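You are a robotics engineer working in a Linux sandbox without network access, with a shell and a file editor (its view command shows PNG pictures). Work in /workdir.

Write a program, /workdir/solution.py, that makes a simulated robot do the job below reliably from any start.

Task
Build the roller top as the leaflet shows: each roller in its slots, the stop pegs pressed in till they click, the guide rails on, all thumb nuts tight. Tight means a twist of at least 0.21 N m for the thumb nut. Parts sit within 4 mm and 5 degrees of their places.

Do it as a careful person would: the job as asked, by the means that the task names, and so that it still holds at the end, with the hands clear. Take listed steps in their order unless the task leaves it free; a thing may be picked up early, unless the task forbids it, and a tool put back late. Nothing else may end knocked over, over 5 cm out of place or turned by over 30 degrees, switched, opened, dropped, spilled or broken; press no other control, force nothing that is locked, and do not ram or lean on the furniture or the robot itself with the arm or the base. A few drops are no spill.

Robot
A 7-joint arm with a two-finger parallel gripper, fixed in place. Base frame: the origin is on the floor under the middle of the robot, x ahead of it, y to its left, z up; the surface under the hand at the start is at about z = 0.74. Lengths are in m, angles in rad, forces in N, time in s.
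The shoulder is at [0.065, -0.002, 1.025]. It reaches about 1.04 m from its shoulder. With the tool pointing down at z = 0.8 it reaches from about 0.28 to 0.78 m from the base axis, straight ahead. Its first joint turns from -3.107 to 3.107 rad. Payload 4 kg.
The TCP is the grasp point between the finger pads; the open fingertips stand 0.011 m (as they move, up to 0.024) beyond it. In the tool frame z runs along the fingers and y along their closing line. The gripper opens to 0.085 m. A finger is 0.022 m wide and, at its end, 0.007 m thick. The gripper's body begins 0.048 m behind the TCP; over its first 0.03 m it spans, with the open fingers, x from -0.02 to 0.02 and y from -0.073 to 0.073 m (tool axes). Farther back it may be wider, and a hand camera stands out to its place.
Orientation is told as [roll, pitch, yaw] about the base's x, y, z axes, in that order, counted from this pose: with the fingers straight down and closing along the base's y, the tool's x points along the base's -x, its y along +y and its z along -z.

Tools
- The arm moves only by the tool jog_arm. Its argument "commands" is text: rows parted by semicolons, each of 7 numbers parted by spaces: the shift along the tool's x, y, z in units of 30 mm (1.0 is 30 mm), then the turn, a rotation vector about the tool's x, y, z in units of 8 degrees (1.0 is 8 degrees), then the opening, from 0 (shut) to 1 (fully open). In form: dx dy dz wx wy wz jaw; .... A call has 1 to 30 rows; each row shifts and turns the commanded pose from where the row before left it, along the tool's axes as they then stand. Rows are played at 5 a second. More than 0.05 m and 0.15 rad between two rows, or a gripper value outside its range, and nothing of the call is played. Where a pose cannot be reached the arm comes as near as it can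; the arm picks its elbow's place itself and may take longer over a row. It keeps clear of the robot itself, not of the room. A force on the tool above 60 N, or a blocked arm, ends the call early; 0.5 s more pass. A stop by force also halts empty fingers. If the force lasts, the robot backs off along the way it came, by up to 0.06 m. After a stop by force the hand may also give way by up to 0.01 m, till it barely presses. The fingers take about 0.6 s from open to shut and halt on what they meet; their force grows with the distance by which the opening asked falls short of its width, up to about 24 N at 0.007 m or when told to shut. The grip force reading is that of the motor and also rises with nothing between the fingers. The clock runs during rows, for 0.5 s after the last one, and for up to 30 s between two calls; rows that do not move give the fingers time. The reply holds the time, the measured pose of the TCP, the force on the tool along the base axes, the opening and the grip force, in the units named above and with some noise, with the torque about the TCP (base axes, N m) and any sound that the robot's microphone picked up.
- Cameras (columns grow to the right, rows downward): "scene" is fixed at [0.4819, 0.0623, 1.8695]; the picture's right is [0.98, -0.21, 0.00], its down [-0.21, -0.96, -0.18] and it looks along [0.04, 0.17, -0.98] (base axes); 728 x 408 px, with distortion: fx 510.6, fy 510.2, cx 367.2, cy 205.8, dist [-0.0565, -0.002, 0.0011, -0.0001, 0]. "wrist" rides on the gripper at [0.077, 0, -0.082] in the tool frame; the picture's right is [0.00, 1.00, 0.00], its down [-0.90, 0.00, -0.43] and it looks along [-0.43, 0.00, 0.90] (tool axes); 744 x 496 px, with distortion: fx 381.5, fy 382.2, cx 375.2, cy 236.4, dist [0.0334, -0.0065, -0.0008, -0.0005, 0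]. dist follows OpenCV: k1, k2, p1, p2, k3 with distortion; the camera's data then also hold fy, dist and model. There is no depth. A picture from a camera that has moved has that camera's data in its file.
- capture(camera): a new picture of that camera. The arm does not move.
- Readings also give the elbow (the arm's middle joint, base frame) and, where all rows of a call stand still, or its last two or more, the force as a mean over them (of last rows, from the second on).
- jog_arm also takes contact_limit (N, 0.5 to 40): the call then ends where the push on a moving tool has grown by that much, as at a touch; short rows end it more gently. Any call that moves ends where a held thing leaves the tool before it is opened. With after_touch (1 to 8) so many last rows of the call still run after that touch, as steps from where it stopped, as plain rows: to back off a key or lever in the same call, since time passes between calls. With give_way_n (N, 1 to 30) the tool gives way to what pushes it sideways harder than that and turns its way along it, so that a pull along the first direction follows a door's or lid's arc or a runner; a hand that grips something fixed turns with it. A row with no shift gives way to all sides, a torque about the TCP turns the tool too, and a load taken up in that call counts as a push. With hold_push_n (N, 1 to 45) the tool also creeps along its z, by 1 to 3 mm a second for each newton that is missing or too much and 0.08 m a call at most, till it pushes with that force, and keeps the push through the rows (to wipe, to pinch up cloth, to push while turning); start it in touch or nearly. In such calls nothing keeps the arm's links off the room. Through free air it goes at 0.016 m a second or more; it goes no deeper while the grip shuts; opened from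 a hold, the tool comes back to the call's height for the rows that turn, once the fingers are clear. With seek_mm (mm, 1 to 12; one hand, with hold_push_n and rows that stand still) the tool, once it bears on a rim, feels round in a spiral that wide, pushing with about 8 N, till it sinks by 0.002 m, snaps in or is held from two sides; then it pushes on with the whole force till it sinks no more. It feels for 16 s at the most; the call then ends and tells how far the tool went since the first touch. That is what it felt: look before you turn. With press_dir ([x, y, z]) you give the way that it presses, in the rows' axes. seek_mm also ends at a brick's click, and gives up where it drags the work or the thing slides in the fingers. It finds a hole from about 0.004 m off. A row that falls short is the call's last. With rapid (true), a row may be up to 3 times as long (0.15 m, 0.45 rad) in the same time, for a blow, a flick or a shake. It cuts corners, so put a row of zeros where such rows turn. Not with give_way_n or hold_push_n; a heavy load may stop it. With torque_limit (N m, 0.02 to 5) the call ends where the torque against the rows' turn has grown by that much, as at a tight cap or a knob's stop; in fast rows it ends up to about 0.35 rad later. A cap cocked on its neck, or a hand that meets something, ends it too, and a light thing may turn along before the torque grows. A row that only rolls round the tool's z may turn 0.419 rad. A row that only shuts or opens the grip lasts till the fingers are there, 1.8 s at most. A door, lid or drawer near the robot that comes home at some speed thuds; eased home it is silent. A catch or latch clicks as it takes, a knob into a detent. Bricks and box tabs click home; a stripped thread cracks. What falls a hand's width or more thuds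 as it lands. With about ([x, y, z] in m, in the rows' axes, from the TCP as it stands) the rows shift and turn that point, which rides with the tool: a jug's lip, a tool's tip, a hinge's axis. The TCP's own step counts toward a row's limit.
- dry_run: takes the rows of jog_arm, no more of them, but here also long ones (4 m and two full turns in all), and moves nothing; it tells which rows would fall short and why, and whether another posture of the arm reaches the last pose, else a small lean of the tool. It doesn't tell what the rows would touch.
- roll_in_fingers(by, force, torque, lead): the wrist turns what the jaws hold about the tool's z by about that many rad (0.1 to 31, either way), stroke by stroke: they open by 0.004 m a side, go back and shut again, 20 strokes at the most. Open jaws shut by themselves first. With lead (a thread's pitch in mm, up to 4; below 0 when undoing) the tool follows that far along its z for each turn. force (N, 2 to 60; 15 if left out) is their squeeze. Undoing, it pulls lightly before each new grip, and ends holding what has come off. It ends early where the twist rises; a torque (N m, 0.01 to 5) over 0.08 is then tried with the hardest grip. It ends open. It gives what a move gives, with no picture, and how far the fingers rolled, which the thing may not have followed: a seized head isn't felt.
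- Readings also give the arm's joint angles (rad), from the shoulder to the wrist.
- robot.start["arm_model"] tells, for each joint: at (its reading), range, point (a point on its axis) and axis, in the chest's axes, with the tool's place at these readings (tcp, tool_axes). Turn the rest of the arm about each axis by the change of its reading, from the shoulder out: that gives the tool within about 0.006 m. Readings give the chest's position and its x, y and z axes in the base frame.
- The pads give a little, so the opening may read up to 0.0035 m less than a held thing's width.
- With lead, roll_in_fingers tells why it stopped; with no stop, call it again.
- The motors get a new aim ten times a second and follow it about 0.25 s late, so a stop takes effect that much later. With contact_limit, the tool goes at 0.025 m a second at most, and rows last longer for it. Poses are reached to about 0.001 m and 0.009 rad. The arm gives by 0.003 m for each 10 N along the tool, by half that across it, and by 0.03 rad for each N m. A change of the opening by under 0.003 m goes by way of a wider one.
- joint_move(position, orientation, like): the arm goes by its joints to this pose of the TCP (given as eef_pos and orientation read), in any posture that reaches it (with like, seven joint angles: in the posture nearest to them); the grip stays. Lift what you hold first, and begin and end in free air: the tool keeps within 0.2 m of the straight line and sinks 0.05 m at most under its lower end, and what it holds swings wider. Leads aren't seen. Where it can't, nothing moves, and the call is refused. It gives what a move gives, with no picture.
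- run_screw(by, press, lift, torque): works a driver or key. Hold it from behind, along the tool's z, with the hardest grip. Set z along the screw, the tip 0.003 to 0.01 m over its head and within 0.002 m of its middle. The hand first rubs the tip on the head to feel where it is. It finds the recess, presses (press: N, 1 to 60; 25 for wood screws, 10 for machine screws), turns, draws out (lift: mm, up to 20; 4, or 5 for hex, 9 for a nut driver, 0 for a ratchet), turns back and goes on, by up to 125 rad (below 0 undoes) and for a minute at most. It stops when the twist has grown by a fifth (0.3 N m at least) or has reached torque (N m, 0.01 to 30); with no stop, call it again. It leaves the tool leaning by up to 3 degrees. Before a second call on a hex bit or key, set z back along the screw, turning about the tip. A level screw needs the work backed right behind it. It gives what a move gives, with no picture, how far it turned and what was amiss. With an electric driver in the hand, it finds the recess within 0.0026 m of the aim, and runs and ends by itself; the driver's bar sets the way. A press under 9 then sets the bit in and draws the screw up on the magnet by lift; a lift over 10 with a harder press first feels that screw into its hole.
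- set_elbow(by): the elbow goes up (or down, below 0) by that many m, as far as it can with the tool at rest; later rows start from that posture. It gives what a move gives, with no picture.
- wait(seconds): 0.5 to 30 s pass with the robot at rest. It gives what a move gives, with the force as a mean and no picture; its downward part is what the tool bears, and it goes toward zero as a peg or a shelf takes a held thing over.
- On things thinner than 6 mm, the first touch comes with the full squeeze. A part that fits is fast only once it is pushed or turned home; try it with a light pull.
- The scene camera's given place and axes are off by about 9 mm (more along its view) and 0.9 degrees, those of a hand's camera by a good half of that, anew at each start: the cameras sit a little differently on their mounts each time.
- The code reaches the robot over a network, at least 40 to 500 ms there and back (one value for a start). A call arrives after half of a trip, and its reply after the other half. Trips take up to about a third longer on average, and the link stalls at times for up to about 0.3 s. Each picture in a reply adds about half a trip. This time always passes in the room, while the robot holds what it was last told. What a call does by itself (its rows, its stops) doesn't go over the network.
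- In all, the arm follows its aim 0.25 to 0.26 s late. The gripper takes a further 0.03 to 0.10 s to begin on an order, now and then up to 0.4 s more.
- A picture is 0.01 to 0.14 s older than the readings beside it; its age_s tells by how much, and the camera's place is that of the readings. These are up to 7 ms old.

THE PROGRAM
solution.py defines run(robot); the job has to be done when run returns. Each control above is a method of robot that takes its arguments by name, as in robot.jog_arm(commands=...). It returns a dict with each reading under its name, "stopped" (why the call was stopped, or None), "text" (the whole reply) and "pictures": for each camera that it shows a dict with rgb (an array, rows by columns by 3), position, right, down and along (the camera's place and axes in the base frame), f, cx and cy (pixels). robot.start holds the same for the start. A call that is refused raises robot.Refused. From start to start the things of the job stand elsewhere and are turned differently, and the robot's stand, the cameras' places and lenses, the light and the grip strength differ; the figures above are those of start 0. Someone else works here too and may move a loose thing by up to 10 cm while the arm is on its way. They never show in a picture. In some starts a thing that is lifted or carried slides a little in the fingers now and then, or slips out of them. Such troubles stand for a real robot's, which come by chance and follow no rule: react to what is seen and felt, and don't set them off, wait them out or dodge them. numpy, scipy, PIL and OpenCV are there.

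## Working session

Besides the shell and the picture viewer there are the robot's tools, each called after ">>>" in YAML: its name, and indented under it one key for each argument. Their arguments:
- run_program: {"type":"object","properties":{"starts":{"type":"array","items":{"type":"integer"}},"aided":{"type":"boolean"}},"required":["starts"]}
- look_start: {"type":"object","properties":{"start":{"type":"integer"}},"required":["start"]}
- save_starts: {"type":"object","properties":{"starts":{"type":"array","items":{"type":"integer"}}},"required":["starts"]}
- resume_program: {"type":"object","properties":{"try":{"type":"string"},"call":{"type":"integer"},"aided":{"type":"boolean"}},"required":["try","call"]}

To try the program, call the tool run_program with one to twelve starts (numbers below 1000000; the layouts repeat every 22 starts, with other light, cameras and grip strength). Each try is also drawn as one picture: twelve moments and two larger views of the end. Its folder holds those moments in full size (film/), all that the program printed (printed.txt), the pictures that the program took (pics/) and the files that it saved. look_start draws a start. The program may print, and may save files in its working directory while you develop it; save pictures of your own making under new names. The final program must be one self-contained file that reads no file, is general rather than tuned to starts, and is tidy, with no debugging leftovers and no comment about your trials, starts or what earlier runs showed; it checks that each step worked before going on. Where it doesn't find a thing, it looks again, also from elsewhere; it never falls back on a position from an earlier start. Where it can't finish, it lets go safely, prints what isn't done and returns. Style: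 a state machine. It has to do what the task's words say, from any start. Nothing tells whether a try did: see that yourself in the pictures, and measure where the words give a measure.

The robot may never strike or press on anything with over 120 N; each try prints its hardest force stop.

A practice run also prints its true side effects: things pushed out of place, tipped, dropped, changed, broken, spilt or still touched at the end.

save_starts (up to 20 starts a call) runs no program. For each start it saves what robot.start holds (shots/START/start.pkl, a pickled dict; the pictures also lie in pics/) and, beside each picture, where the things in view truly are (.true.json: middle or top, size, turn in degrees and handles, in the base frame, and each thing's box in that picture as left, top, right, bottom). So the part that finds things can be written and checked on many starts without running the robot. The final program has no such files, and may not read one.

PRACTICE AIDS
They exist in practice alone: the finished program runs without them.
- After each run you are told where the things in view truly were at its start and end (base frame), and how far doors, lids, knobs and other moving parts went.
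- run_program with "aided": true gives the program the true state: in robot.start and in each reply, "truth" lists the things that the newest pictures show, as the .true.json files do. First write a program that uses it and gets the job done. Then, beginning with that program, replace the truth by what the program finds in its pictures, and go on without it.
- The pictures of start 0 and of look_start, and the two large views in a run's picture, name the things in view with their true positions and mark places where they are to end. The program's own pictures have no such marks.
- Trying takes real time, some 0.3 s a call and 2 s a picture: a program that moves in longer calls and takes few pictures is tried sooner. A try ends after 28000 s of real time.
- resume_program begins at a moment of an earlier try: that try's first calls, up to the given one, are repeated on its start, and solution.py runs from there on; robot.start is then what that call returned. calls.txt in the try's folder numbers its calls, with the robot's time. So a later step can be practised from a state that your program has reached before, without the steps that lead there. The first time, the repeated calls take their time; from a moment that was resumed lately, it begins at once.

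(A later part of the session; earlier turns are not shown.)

View /workdir/dev/v/z0.png

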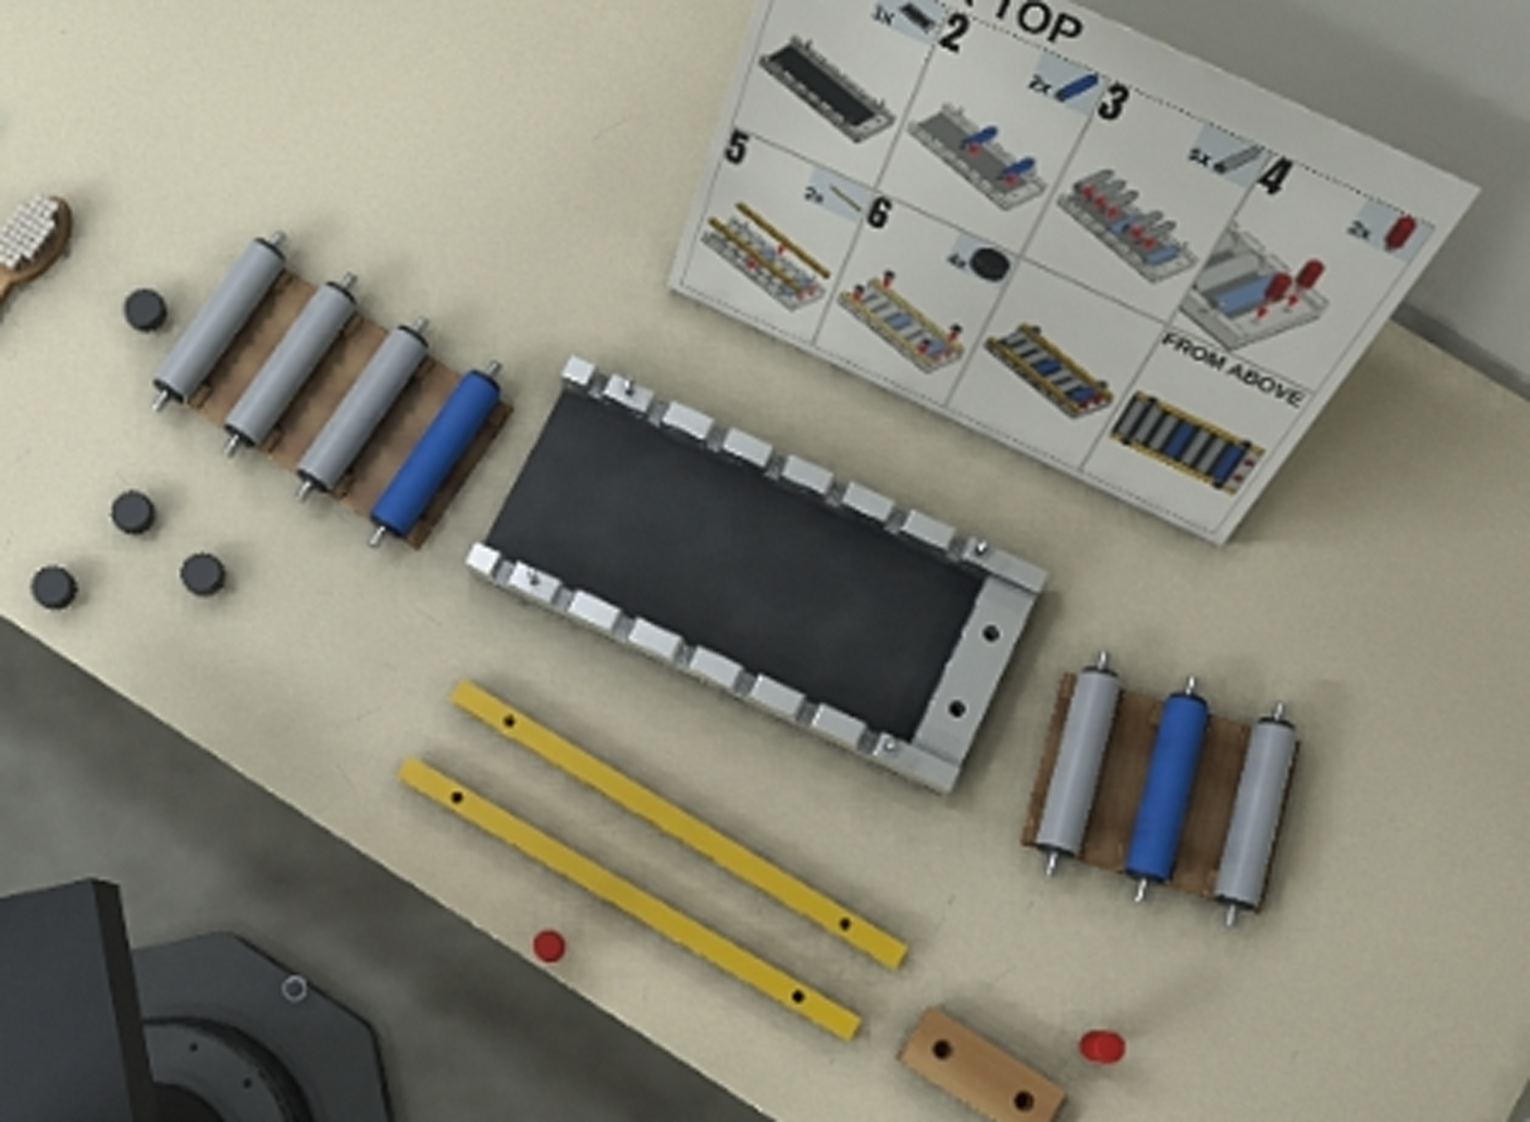

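View /workdir/dev/v/m0.png

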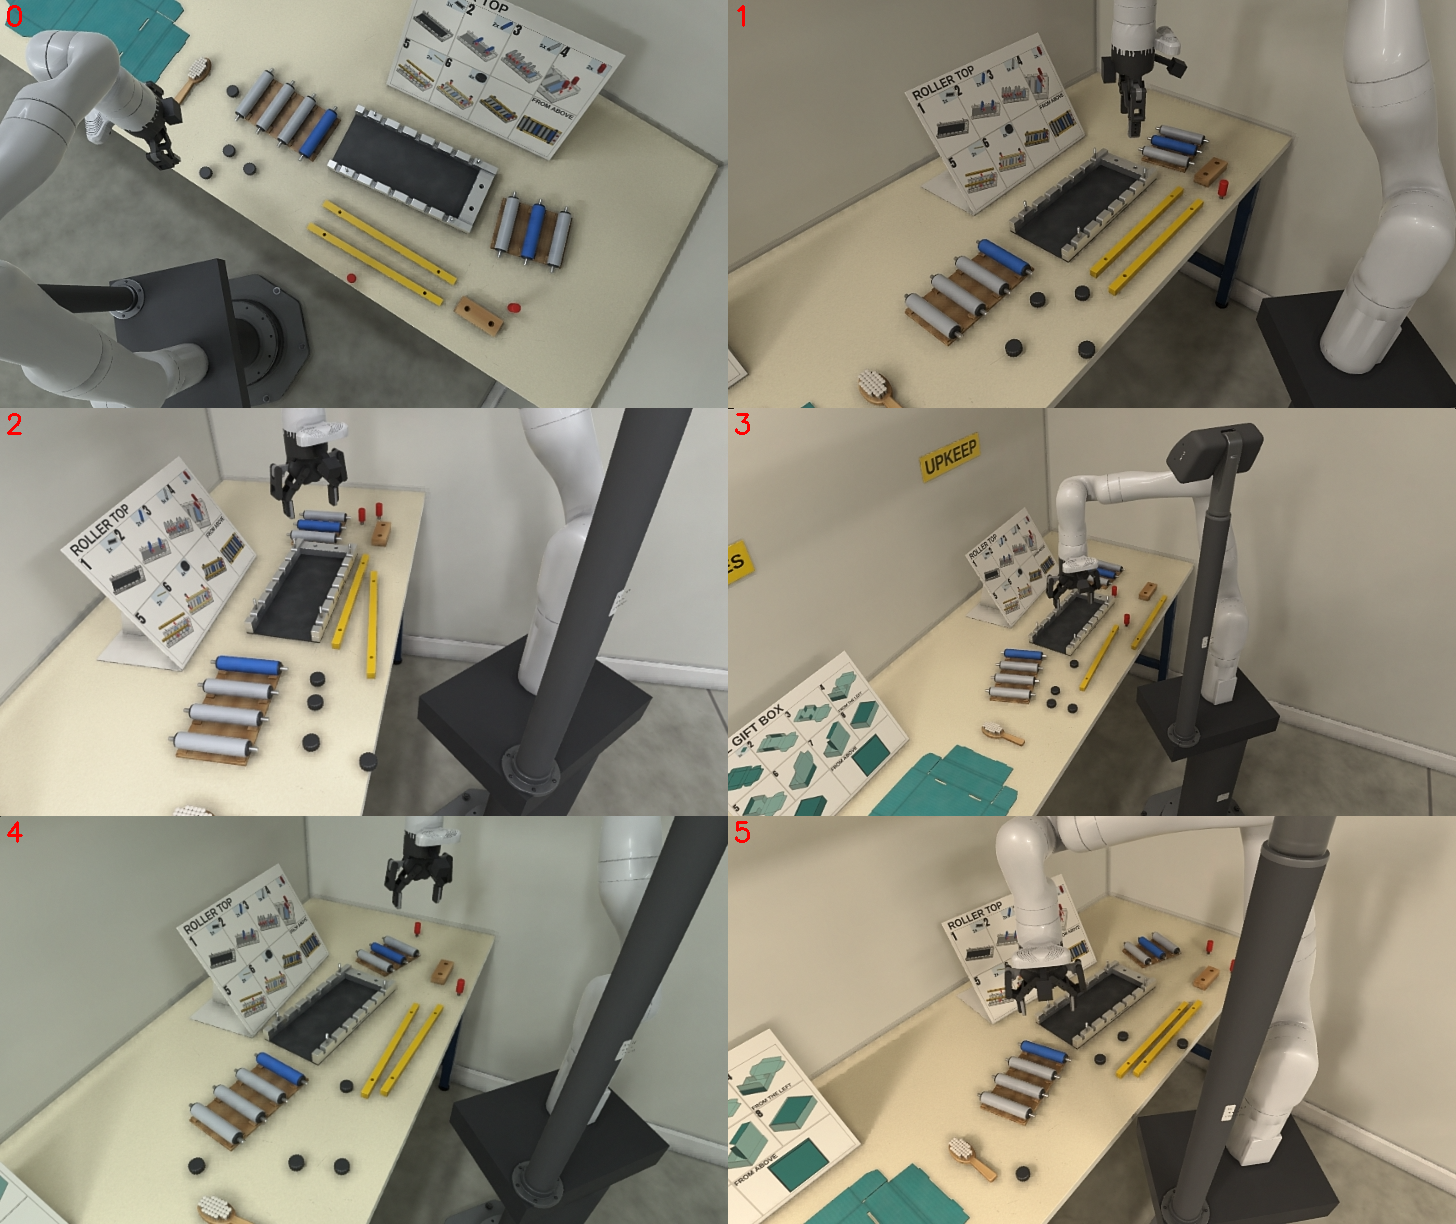

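View /workdir/dev/v/m1.png

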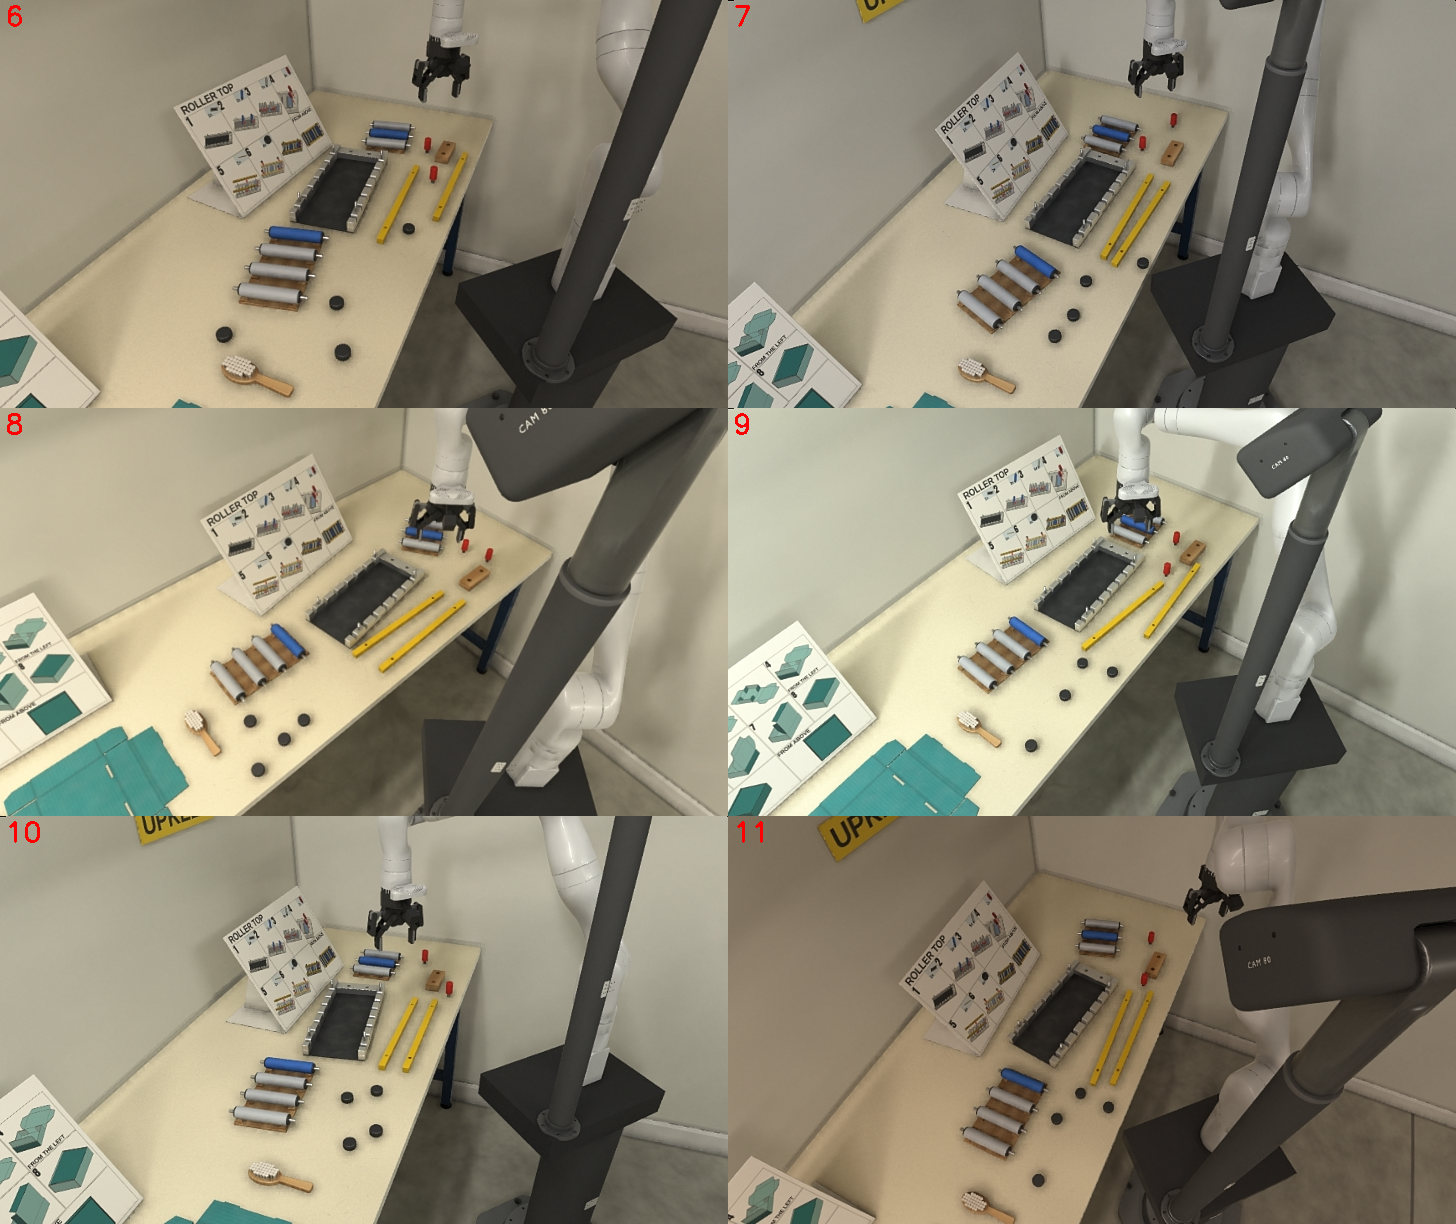

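View /workdir/dev/v/m2.png

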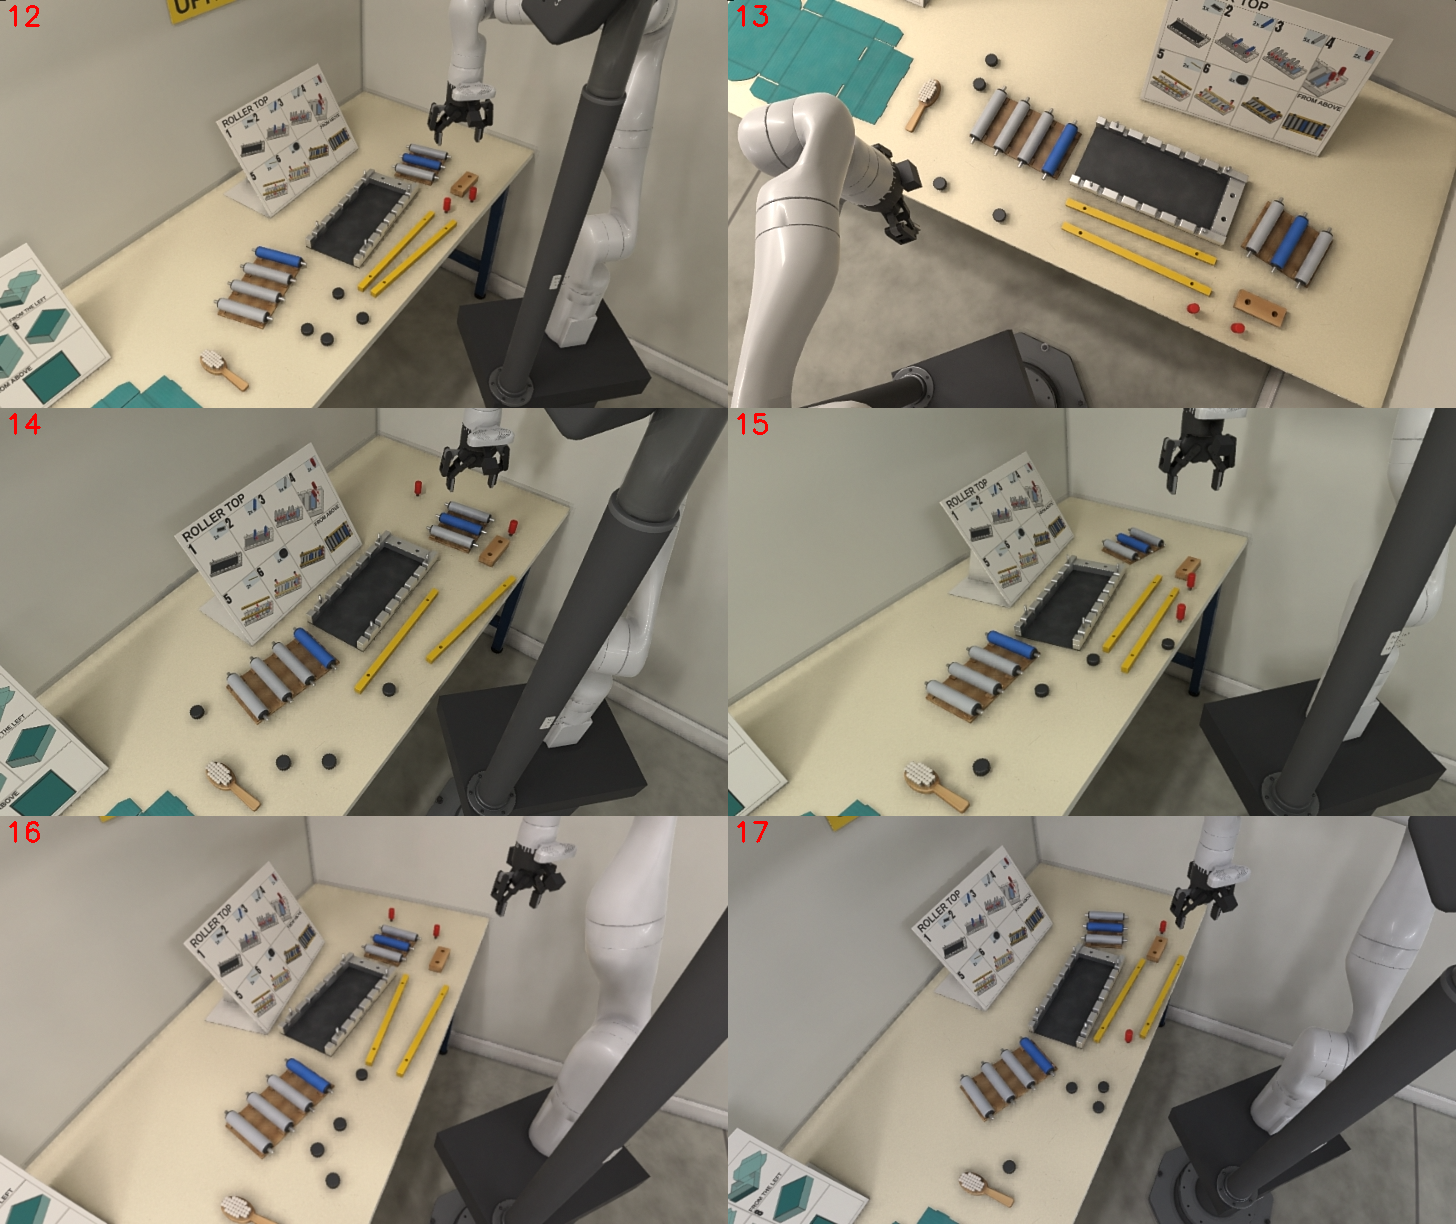

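View /workdir/dev/v/m3.png

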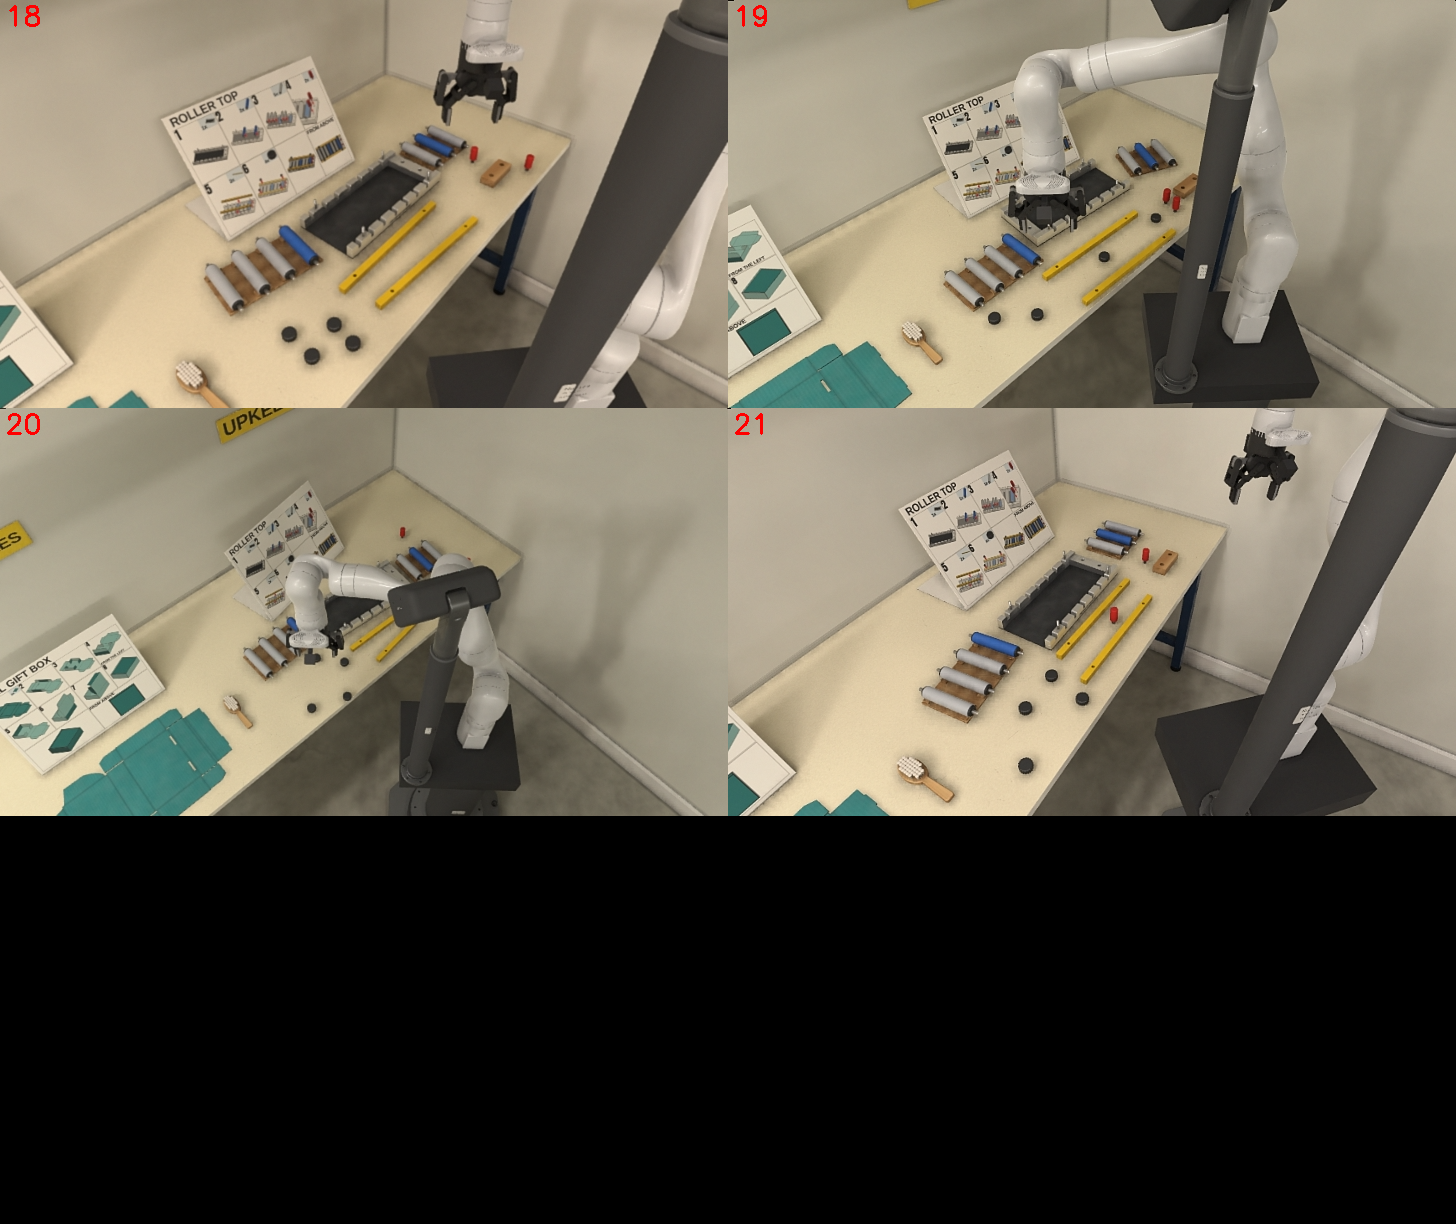

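```bash
cd /workdir; python3 -c "
import json,numpy as np
for s in range(24):
    T=json.load(open(f'shots/{s}/pics/000_scene.true.json'))['things']
    W=json.load(open(f'shots/{s}/pics/000_wrist.true.json'))['things']
    for w in W:
        if not any(t['centre']==w['centre'] for t in T): T.append(w)
    f=[t for t in T if t['name']=='roller frame'][0]
    a=np.radians(f['yaw']); R=np.array([[np.cos(a),np.sin(a)],[-np.sin(a),np.cos(a)]])
    print(s,'frame',f['centre'],f['yaw'],len(T), 'maxr %.3f minr %.3f'%(max(np.hypot(*t['centre'][:2]) for t in T),min(np.hypot(*t['centre'][:2]) for t in T)))
    o=''
    for n in ['brake roller','guide rail','thumb nut','stop peg']:
        o+=' '+n.split()[1]+':'
        for t in T:
            if t['name']==n:
                l=R@(np.array(t['centre'][:2])-f['centre'][:2])*1000
                o+='(%d,%d%s)'%(l[0],l[1],',%d'%((t['yaw']-f['yaw']+90)%180-90) if n in('guide rail','brake roller') else (',z%d'%(t['centre'][2]*1000) if (n=='stop peg' and t['centre'][2]!=0.765) else ''))
    print('   ',o)
"
```

```text
0 frame [0.637, 0.32, 0.77] -38.0 16 maxr 0.923 minr 0.448
     roller:(-229,-19,-7)(304,-16,9) rail:(14,-231,-5)(23,-173,-6) nut:(-400,-142)(-463,-9)(-335,-159)(-424,-212) peg:(-14,-281)(328,-187)
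1 frame [0.461, -0.448, 0.77] -132.0 16 maxr 0.784 minr 0.439
     roller:(-250,24,-1)(313,-53,8) rail:(-21,-203,-3)(-6,-146,-2) nut:(-227,-153)(-391,-130)(-322,-232)(-288,-95) peg:(199,-242)
2 frame [0.567, 0.22, 0.77] -47.0 16 maxr 0.834 minr 0.385
     roller:(-278,27,4)(272,53,2) rail:(-79,-171,11)(-11,-110,2) nut:(-277,-108)(-414,-138)(-430,-238)(-331,-120) peg:(380,-94)(338,-53)
3 frame [0.547, 0.298, 0.77] -46.0 16 maxr 0.855 minr 0.431
     roller:(-253,50,20)(330,49,-1) rail:(123,-244,2)(-131,-170,6) nut:(-210,-113)(-396,-138)(-386,-202)(-343,-121) peg:(64,-177)(211,-62)
4 frame [0.531, 0.355, 0.77] -54.0 16 maxr 0.831 minr 0.406
     roller:(-240,-30,-2)(309,23,-11) rail:(2,-232,5)(-27,-190,9) nut:(-397,-203)(-502,-58)(-195,-173)(-358,-275) peg:(256,-233)(486,16)
5 frame [0.565, 0.25, 0.77] -49.0 16 maxr 0.838 minr 0.369
     roller:(-247,-32,18)(327,44,-17) rail:(24,-237,4)(-7,-209,4) nut:(-166,-151)(-500,-239)(16,-279)(-63,-143) peg:(449,-107)(398,-223)
6 frame [0.58, 0.315, 0.77] -38.0 16 maxr 0.838 minr 0.424
     roller:(-232,37,6)(303,-54,4) rail:(93,-279,-7)(-21,-159,-4) nut:(-392,-111)(-518,61)(-496,-157)(-131,-202) peg:(255,-185)(94,-226)
7 frame [0.481, 0.283, 0.77] -47.0 16 maxr 0.757 minr 0.299
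     roller:(-271,-15,-13)(284,50,1) rail:(-16,-188,-1)(-7,-144,2) nut:(-426,-159)(-262,-149)(-359,-168)(-151,-247) peg:(428,-103)(270,-62)
8 frame [0.543, 0.362, 0.77] -36.0 16 maxr 0.904 minr 0.458
     roller:(-265,55,-9)(336,24,23) rail:(-12,-207,-8)(-19,-132,-10) nut:(-461,-127)(-544,-133)(-479,-35)(-400,-129) peg:(367,-199)(358,-117)
9 frame [0.549, 0.379, 0.77] -43.0 16 maxr 0.845 minr 0.432
     roller:(-261,31,-7)(306,20,1) rail:(82,-236,2)(-49,-150,-9) nut:(-520,-187)(-259,-150)(-239,-230)(-365,-171) peg:(161,-167)(307,-121)
10 frame [0.522, 0.41, 0.77] -36.0 16 maxr 0.836 minr 0.453
     roller:(-241,91,-2)(337,-29,-7) rail:(-32,-211,-8)(-32,-153,-8) nut:(-323,-69)(-415,-151)(-461,-103)(-287,-131) peg:(389,-181)(181,-272)
11 frame [0.562, 0.231, 0.77] -53.0 16 maxr 0.871 minr 0.325
     roller:(-255,-36,8)(323,78,24) rail:(32,-212,9)(2,-161,12) nut:(-293,-169)(-441,-219)(-197,-265)(-202,-183) peg:(220,-147)(399,-80)
12 frame [0.503, 0.388, 0.77] -38.0 16 maxr 0.781 minr 0.434
     roller:(-251,107,10)(299,-33,5) rail:(-69,-190,-12)(-66,-138,-7) nut:(-395,-75)(-273,-80)(-396,-128)(-309,-167) peg:(212,-233)(133,-186)
13 frame [0.572, 0.401, 0.77] -43.0 16 maxr 0.865 minr 0.502
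     roller:(-224,-19,-4)(305,-19,-11) rail:(16,-176,-2)(3,-118,0) nut:(-459,122)(-459,57)(-436,-188)(-287,-202) peg:(161,-229)(259,-231)
14 frame [0.482, 0.302, 0.77] -42.0 16 maxr 0.851 minr 0.365
     roller:(-234,12,-14)(323,-73,3) rail:(50,-246,-10)(-97,-129,-1) nut:(-425,-169)(-492,124)(-228,-182)(-476,-98) peg:(392,104)(375,-203)
15 frame [0.562, 0.385, 0.77] -34.0 16 maxr 0.837 minr 0.405
     roller:(-221,62,-11)(332,-63,-27) rail:(-35,-214,-8)(12,-156,-8) nut:(-315,-53)(-509,-32)(-196,-119)(-93,-260) peg:(158,-268)(8,-268)
16 frame [0.611, 0.272, 0.77] -52.0 16 maxr 0.936 minr 0.449
     roller:(-256,-72,-8)(295,0,3) rail:(26,-241,4)(16,-141,11) nut:(-428,-255)(-390,-193)(-185,-175)(-320,-201) peg:(433,73)(413,-103)
17 frame [0.584, 0.302, 0.77] -43.0 16 maxr 0.880 minr 0.445
     roller:(-246,17,-28)(293,31,17) rail:(89,-232,-4)(30,-120,-5) nut:(-317,-183)(-261,-175)(-523,-50)(-292,-102) peg:(-105,-187)(356,-151)
18 frame [0.591, 0.268, 0.77] -45.0 16 maxr 0.842 minr 0.403
     roller:(-228,30,-11)(287,12,-4) rail:(-69,-214,-4)(-86,-120,0) nut:(-325,-164)(-394,-114)(-334,-218)(-400,-179) peg:(308,-103)(369,-237)
19 frame [0.502, 0.4, 0.77] 132.0 16 maxr 0.733 minr 0.345
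     roller:(220,69,3)(-321,16,-21) rail:(63,173,1)(44,296,2) nut:(394,193)(318,253)(77,229)(-130,222) peg:(-207,195)(-199,235)
20 frame [0.548, 0.352, 0.77] -50.0 16 maxr 0.892 minr 0.418
     roller:(-248,18,6)(286,7,-2) rail:(55,-193,11)(15,-130,3) nut:(-268,-271)(-201,-166)(-378,-236)(-264,-97) peg:(313,153)
21 frame [0.585, 0.336, 0.77] -43.0 16 maxr 0.873 minr 0.433
     roller:(-234,40,5)(324,5,0) rail:(-50,-200,-2)(-16,-115,-3) nut:(-243,-124)(-264,-216)(-448,-200)(-343,-124) peg:(-14,-164)(267,-128)
22 frame [0.637, 0.32, 0.77] -38.0 16 maxr 0.923 minr 0.448
     roller:(-229,-19,-7)(304,-16,9) rail:(14,-231,-5)(23,-173,-6) nut:(-400,-142)(-463,-9)(-335,-159)(-424,-212) peg:(-14,-281)(328,-187)
23 frame [0.461, -0.448, 0.77] -132.0 16 maxr 0.809 minr 0.439
     roller:(-250,24,-1)(313,-53,8) rail:(-21,-203,-3)(-6,-146,-2) nut:(-227,-153)(-391,-130)(-322,-232)(-288,-95) peg:(199,-242)(325,86)
```

```bash
cd /workdir; cat > dev/lib0.py <<'EOF'
import numpy as np, pickle, time
from scipy.spatial.transform import Rotation as Rot
R0=np.diag([-1.,1.,-1.])
def Rof(o): return Rot.from_euler('xyz',o).as_matrix()@R0
def oof(R): return Rot.from_matrix(R@R0).as_euler('xyz')
def Ryaw(y,pitch=0,roll=0): return Rof([roll,pitch,y])
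class A:
    def __init__(s,robot):
        s.r=robot; s.last=robot.start; s.jaw=1.0; s.n=0
    @property
    def p(s): return np.array(s.last['eef_pos'])
    @property
    def R(s): return Rof(s.last['orientation'])
    def rows(s,p0,R0_,p1,R1,jaw,step=0.04,astep=0.14):
        rv=Rot.from_matrix(R0_.T@R1).as_rotvec()
        n=max(1,int(np.ceil(np.linalg.norm(p1-p0)/step)),int(np.ceil(np.linalg.norm(rv)/astep)))
        out=[];R=R0_
        for i in range(n):
            d=R.T@(p1-p0)/n
            out.append(list(d/0.03)+list(np.degrees(rv/n)/8)+[jaw])
            R=R@Rot.from_rotvec(rv/n).as_matrix()
        return out
    def jog(s,rows,**k):
        s.last=s.r.jog_arm(commands=';'.join(' '.join('%.5f'%x for x in r) for r in rows),**k)
        return s.last
    def go(s,p,R=None,jaw=None,step=0.04,**k):
        if jaw is not None: s.jaw=jaw
        R=s.R if R is None else R
        rows=s.rows(s.p,s.R,np.array(p,float),R,s.jaw,step)
        for i in range(0,len(rows),30):
            s.jog(rows[i:i+30],**k)
        print('go',np.round(p,4),'err mm',np.round((s.p-p)*1000,1),'ang',np.round(np.degrees(Rot.from_matrix(s.R@R.T).as_rotvec()),2),'F',s.last['ft_force'],'t',s.last['time_s'],'stop',s.last['stopped'],'pics',list(s.last.get('pictures',{})))
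        return s.last
    def grip(s,jaw):
        s.jaw=jaw
        s.jog([[0]*6+[jaw]])
        print('grip',jaw,s.last['opening'],s.last['grasp_force'],s.last['time_s'])
    def cap(s,name,cam='wrist'):
        r=s.r.capture(camera=cam)
        pickle.dump(r,open(name+'.pkl','wb'))
        return r
EOF
cat dev/lib0.py > solution.py; cat >> solution.py <<'EOF'
def run(robot):
    a=A(robot)
    T=robot.start['truth']
    print(type(T), T if not isinstance(T,list) else T[:2])
    f=[t for t in (T if isinstance(T,list) else T['things']) if t['name']=='roller frame'][0]
    c=np.array(f['centre']); y=np.radians(f['yaw'])
    ex=np.array([np.cos(y),np.sin(y),0]); ey=np.array([-np.sin(y),np.cos(y),0]); ez=np.array([0,0,1.])
    r=a.go(c-0.1*ey+0.2*ez,Ryaw(y+np.pi/2)); print(r['text']); print(r.keys())
    r=a.cap('c0'); print(r['text']); print(r.keys())
    a.go(c-0.1*ey+0.2*ez,Ryaw(y+np.pi/2)); 
    a.go(c+0.02*ey+0.16*ez,Ryaw(y+np.pi/2,-0.6)); a.cap('c1')
    a.go(c-0.03*ey+0.08*ez+0.1*ex,Ryaw(y+np.pi/2)); a.cap('c2')
    a.go(c-0.03*ey+0.08*ez-0.1*ex,Ryaw(y+np.pi/2)); a.cap('c3')
    a.go(c-0.13*ey+0.06*ez-0.1*ex,Ryaw(y+np.pi/2)); a.cap('c4')
    a.go(c-0.16*ey+0.06*ez+0.1*ex,Ryaw(y+np.pi/2)); a.cap('c5')
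    a.go(c-0.24*ey+0.08*ez+0.28*ex,Ryaw(y+np.pi/2-0.5)); a.cap('c6')
    a.go(c-0.1*ey+0.08*ez+0.3*ex,Ryaw(y+np.pi/2-0.5)); a.cap('c7')
    a.go(c-0.18*ey+0.15*ez,Ryaw(y+np.pi/2))
    a.go(c-0.17*ey+0.04*ez-0.38*ex,Ryaw(y+np.pi/2)); a.cap('c8')
    a.go(c-0.17*ey+0.2*ez-0.38*ex,Ryaw(y+np.pi/2))
    a.cap('c9','scene')
    try:
        print(robot.dry_run(commands='0 0 0 0 0 0 1; -20 0 0 0 0 0 1')['text'])
    except Exception as e: print(repr(e))
EOF
```

```text
(no output)
```

>>> run_program:
  starts: [7]
  aided: true

```text
start 7: the program ran to its end; ended at 27 s after 23 calls; force stops 0; side effects: none; picture: runs/003_start7/film.png
truly, at the start (base frame, m): roller frame middle [0.481, 0.283, 0.77], turned -47.0 degrees; plain roller middle [0.194, 0.627, 0.76], turned -60.0 degrees; plain roller middle [0.254, 0.523, 0.76], turned -60.0 degrees; plain roller middle [0.67, 0.152, 0.76], turned -46.0 degrees; brake roller middle [0.284, 0.471, 0.76], turned -60.0 degrees; plain roller middle [0.754, 0.066, 0.76], turned -46.0 degrees; plain roller middle [0.224, 0.575, 0.76], turned -60.0 degrees; brake roller middle [0.712, 0.109, 0.76], turned -46.0 degrees; guide rail middle [0.332, 0.166, 0.748], turned 132.0 degrees; guide rail middle [0.37, 0.19, 0.748], turned -45.0 degrees; thumb nut middle [0.074, 0.486, 0.748], turned -78.0 degrees; thumb nut middle [0.193, 0.373, 0.748], turned 87.0 degrees; thumb nut middle [0.112, 0.431, 0.748], turned 47.0 degrees; thumb nut middle [0.197, 0.225, 0.748], turned -26.0 degrees; stop peg middle [0.698, -0.101, 0.765], turned -20.0 degrees; stop peg middle [0.62, 0.043, 0.765], turned 45.0 degrees
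truly, at the end (base frame, m): roller frame middle [0.481, 0.283, 0.77], turned -47.0 degrees; plain roller middle [0.194, 0.627, 0.76], turned -60.0 degrees; plain roller middle [0.254, 0.523, 0.76], turned -60.0 degrees; plain roller middle [0.67, 0.152, 0.76], turned -46.0 degrees; brake roller middle [0.284, 0.471, 0.76], turned -60.0 degrees; plain roller middle [0.754, 0.066, 0.76], turned -46.0 degrees; plain roller middle [0.224, 0.575, 0.76], turned -60.0 degrees; brake roller middle [0.712, 0.109, 0.76], turned -46.0 degrees; guide rail middle [0.332, 0.166, 0.748], turned 132.0 degrees; guide rail middle [0.37, 0.19, 0.748], turned -45.0 degrees; thumb nut middle [0.074, 0.486, 0.748], turned -78.0 degrees; thumb nut middle [0.193, 0.373, 0.748], turned 87.0 degrees; thumb nut middle [0.112, 0.431, 0.748], turned 47.0 degrees; thumb nut middle [0.197, 0.225, 0.748], turned -26.0 degrees; stop peg middle [0.698, -0.101, 0.765], turned -20.0 degrees; stop peg middle [0.62, 0.043, 0.765], turned 45.0 degrees
tilt': 0, 'foot_top_z': [0.74, 0.801]}, {'name': 'plain roller', 'centre': [0.194, 0.627, 0.76], 'size': [0.028, 0.028, 0.154], 'yaw': -60.0, 'tilt': 90, 'foot_top_z': [0.745, 0.775]}]
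go [0.4079 0.2148 0.97  ] err mm [-0.1 -1.1  1.1] ang [ 0.07 -0.25  0.2 ] F [0.3, -0.2, -0.4] t 2.1 stop None pics []
time_s: 2.1
eef_pos: [0.4078, 0.2137, 0.9711]
orientation: [-0.002, -0.004, 0.754]
ft_force: [0.3, -0.2, -0.4]
wrist_torque: [-0.05, 0.01, 0.02]
opening: 0.0851
grasp_force: 0.1
joint angles: [-0.204, 0.571, -1.164, 1.714, 0.557, 1.23, 2.798]
elbow: [0.2771, -0.0507, 1.383]
joints allow a turn about the tool's z of: [6.283, -0.873]
chest position: [0.0002, 0.0, 1.0249]
chest axes: [[1.0, 0.0, 0.0], [0.0, 1.0, 0.0], [0.0, 0.0, 1.0]]
dict_keys(['stopped', 'text', 'time_s', 'eef_pos', 'orientation', 'ft_force', 'wrist_torque', 'opening', 'grasp_force', 'joint angles', 'elbow', "joints allow a turn about the tool's z of", 'chest position', 'chest axes', 'truth', 'pictures'])
taken
dict_keys(['stopped', 'text', 'taken', 'truth', 'pictures'])
go [0.4079 0.2148 0.97  ] err mm [1.  0.6 0.1] ang [ 0.12 -0.13 -0.03] F [-0.2, -0.3, -0.6] t 3.2 stop None pics []
go [0.4956 0.2966 0.93  ] err mm [-0.8  1.9 -3.8] ang [-0.29  0.67 -0.04] F [0.5, -0.4, 0.1] t 5.0 stop None pics []
go [0.5273 0.1894 0.85  ] err mm [-1.7 -0.4  0.7] ang [ 0.28 -0.05  0.09] F [-0.7, -0.5, 0.0] t 7.0 stop None pics []
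go [0.3909 0.3357 0.85  ] err mm [ 0.2 -1.2  1.5] ang [-0.26 -0.48 -0.09] F [0.0, 0.1, -0.3] t 9.0 stop None pics []
go [0.3177 0.2675 0.83  ] err mm [0.1 0.2 1.2] ang [ 0.17  0.16 -0.09] F [-1.0, 0.1, -0.1] t 10.5 stop None pics []
go [0.4322 0.1007 0.83  ] err mm [ 1.7  0.6 -3.6] ang [-0.03  0.28 -0.03] F [-0.8, 0.2, -0.1] t 13.4 stop None pics []
go [ 0.4964 -0.0855  0.85  ] err mm [-1.3  0.4  0.5] ang [ 0.03 -0.11 -0.03] F [-0.3, 0.3, -0.3] t 16.1 stop None pics []
go [ 0.6125 -0.0046  0.85  ] err mm [2.4 0.9 0.8] ang [ 0.03 -0.11 -0.03] F [-0.7, 0.2, -0.5] t 18.7 stop None pics []
go [0.3494 0.1602 0.92  ] err mm [-0.9 -3.4  0.1] ang [-0.08  0.08 -0.09] F [0.1, 0.3, -0.4] t 22.0 stop None pics []
go [0.0975 0.445  0.81  ] err mm [-1.2  0.1 -0.9] ang [-0.24  0.09 -0.09] F [-0.6, 0.4, -0.2] t 24.9 stop None pics []
go [0.0975 0.445  0.97  ] err mm [1.1 1.2 1.4] ang [ 0.32 -0.01  0.43] F [0.7, 0.3, 0.0] t 26.9 stop None pics []
would fall short: row 2 (row 2: joint 4 at its end (1 is at the shoulder); short by 0.308 m and 0.0 rad; no clear posture reaches the last pose from here)
```

```bash
cd /workdir; ls -R runs/003_start7 | head -60; cat runs/003_start7/calls.txt | cut -c1-150| head; head -c 600 runs/003_start7/printed.txt; python3 -c "
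import pickle,cv2,numpy as np,glob
fs=sorted(glob.glob('runs/003_start7/**/c?.pkl',recursive=True)+glob.glob('c?.pkl'))
print(fs)
ims=[]
for f in fs:
    r=pickle.load(open(f,'rb'))
    p=list(r['pictures'].values())[0]
    ims.append(p['rgb'][:,:,::-1])
print({k:v for k,v in p.items() if k!='rgb'}, r['taken'])
cv2.imwrite('dev/v/a.png',cv2.resize(ims[1],None,fx=2,fy=2,interpolation=cv2.INTER_CUBIC))
cv2.imwrite('dev/v/b.png',np.vstack([np.hstack([ims[0],ims[2]]),np.hstack([ims[3],ims[4]])]))
cv2.imwrite('dev/v/c.png',np.vstack([np.hstack([ims[5],ims[6]]),np.hstack([ims[7],ims[8]])]))
"
```

```text
runs/003_start7:
c0.pkl
c1.pkl
c2.pkl
c3.pkl
c4.pkl
c5.pkl
c6.pkl
c7.pkl
c8.pkl
c9.pkl
calls.txt
film
film.png
pics
printed.txt
solution.py

runs/003_start7/film:
00_0s.png
01_5s.png
02_5s.png
03_11s.png
04_11s.png
05_16s.png
06_16s.png
07_22s.png
08_22s.png
09_27s.png
10_27s.png
11_27s.png

runs/003_start7/pics:
000_scene.json
000_scene.png
000_wrist.json
000_wrist.png
002_wrist.json
002_wrist.png
006_wrist.json
006_wrist.png
008_wrist.json
008_wrist.png
010_wrist.json
010_wrist.png
013_wrist.json
013_wrist.png
015_wrist.json
015_wrist.png
018_wrist.json
018_wrist.png
020_wrist.json
020_wrist.png
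024_wrist.json
024_wrist.png
026_scene.json
026_scene.png
1 2.1 s jog_arm
2 2.3 s capture
3 3.2 s jog_arm
4 5.0 s jog_arm
5 5.2 s capture
6 7.0 s jog_arm
7 7.2 s capture
8 9.0 s jog_arm
9 9.1 s capture
10 10.5 s jog_arm
<class 'list'> [{'name': 'roller frame', 'centre': [0.481, 0.283, 0.77], 'size': [0.35, 0.161, 0.061], 'yaw': -47.0, 'tilt': 0, 'foot_top_z': [0.74, 0.801]}, {'name': 'plain roller', 'centre': [0.194, 0.627, 0.76], 'size': [0.028, 0.028, 0.154], 'yaw': -60.0, 'tilt': 90, 'foot_top_z': [0.745, 0.775]}]
go [0.4079 0.2148 0.97  ] err mm [-0.1 -1.1  1.1] ang [ 0.07 -0.25  0.2 ] F [0.3, -0.2, -0.4] t 2.1 stop None pics []
time_s: 2.1
eef_pos: [0.4078, 0.2137, 0.9711]
orientation: [-0.002, -0.004, 0.754]
ft_force: [0.3, -0.2, -0.4]
wrist_torque: [-0.05, 0.01, 0.02]
opening: 0.0851
grasp_force: 0.1
j['runs/003_start7/c0.pkl', 'runs/003_start7/c1.pkl', 'runs/003_start7/c2.pkl', 'runs/003_start7/c3.pkl', 'runs/003_start7/c4.pkl', 'runs/003_start7/c5.pkl', 'runs/003_start7/c6.pkl', 'runs/003_start7/c7.pkl', 'runs/003_start7/c8.pkl', 'runs/003_start7/c9.pkl']
{'position': array([-0.5342,  0.6079,  1.7257]), 'right': array([-0.3435, -0.9391,  0.    ]), 'down': array([-0.6451,  0.236 , -0.7267]), 'along': array([ 0.6825, -0.2496, -0.6869]), 'f': 523.0, 'cx': 367.2, 'cy': 205.8, 'fy': 522.5, 'dist': array([-0.0565, -0.002 ,  0.0011, -0.0001,  0.    ]), 'model': 'radial', 'age_s': 0.116} 
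```

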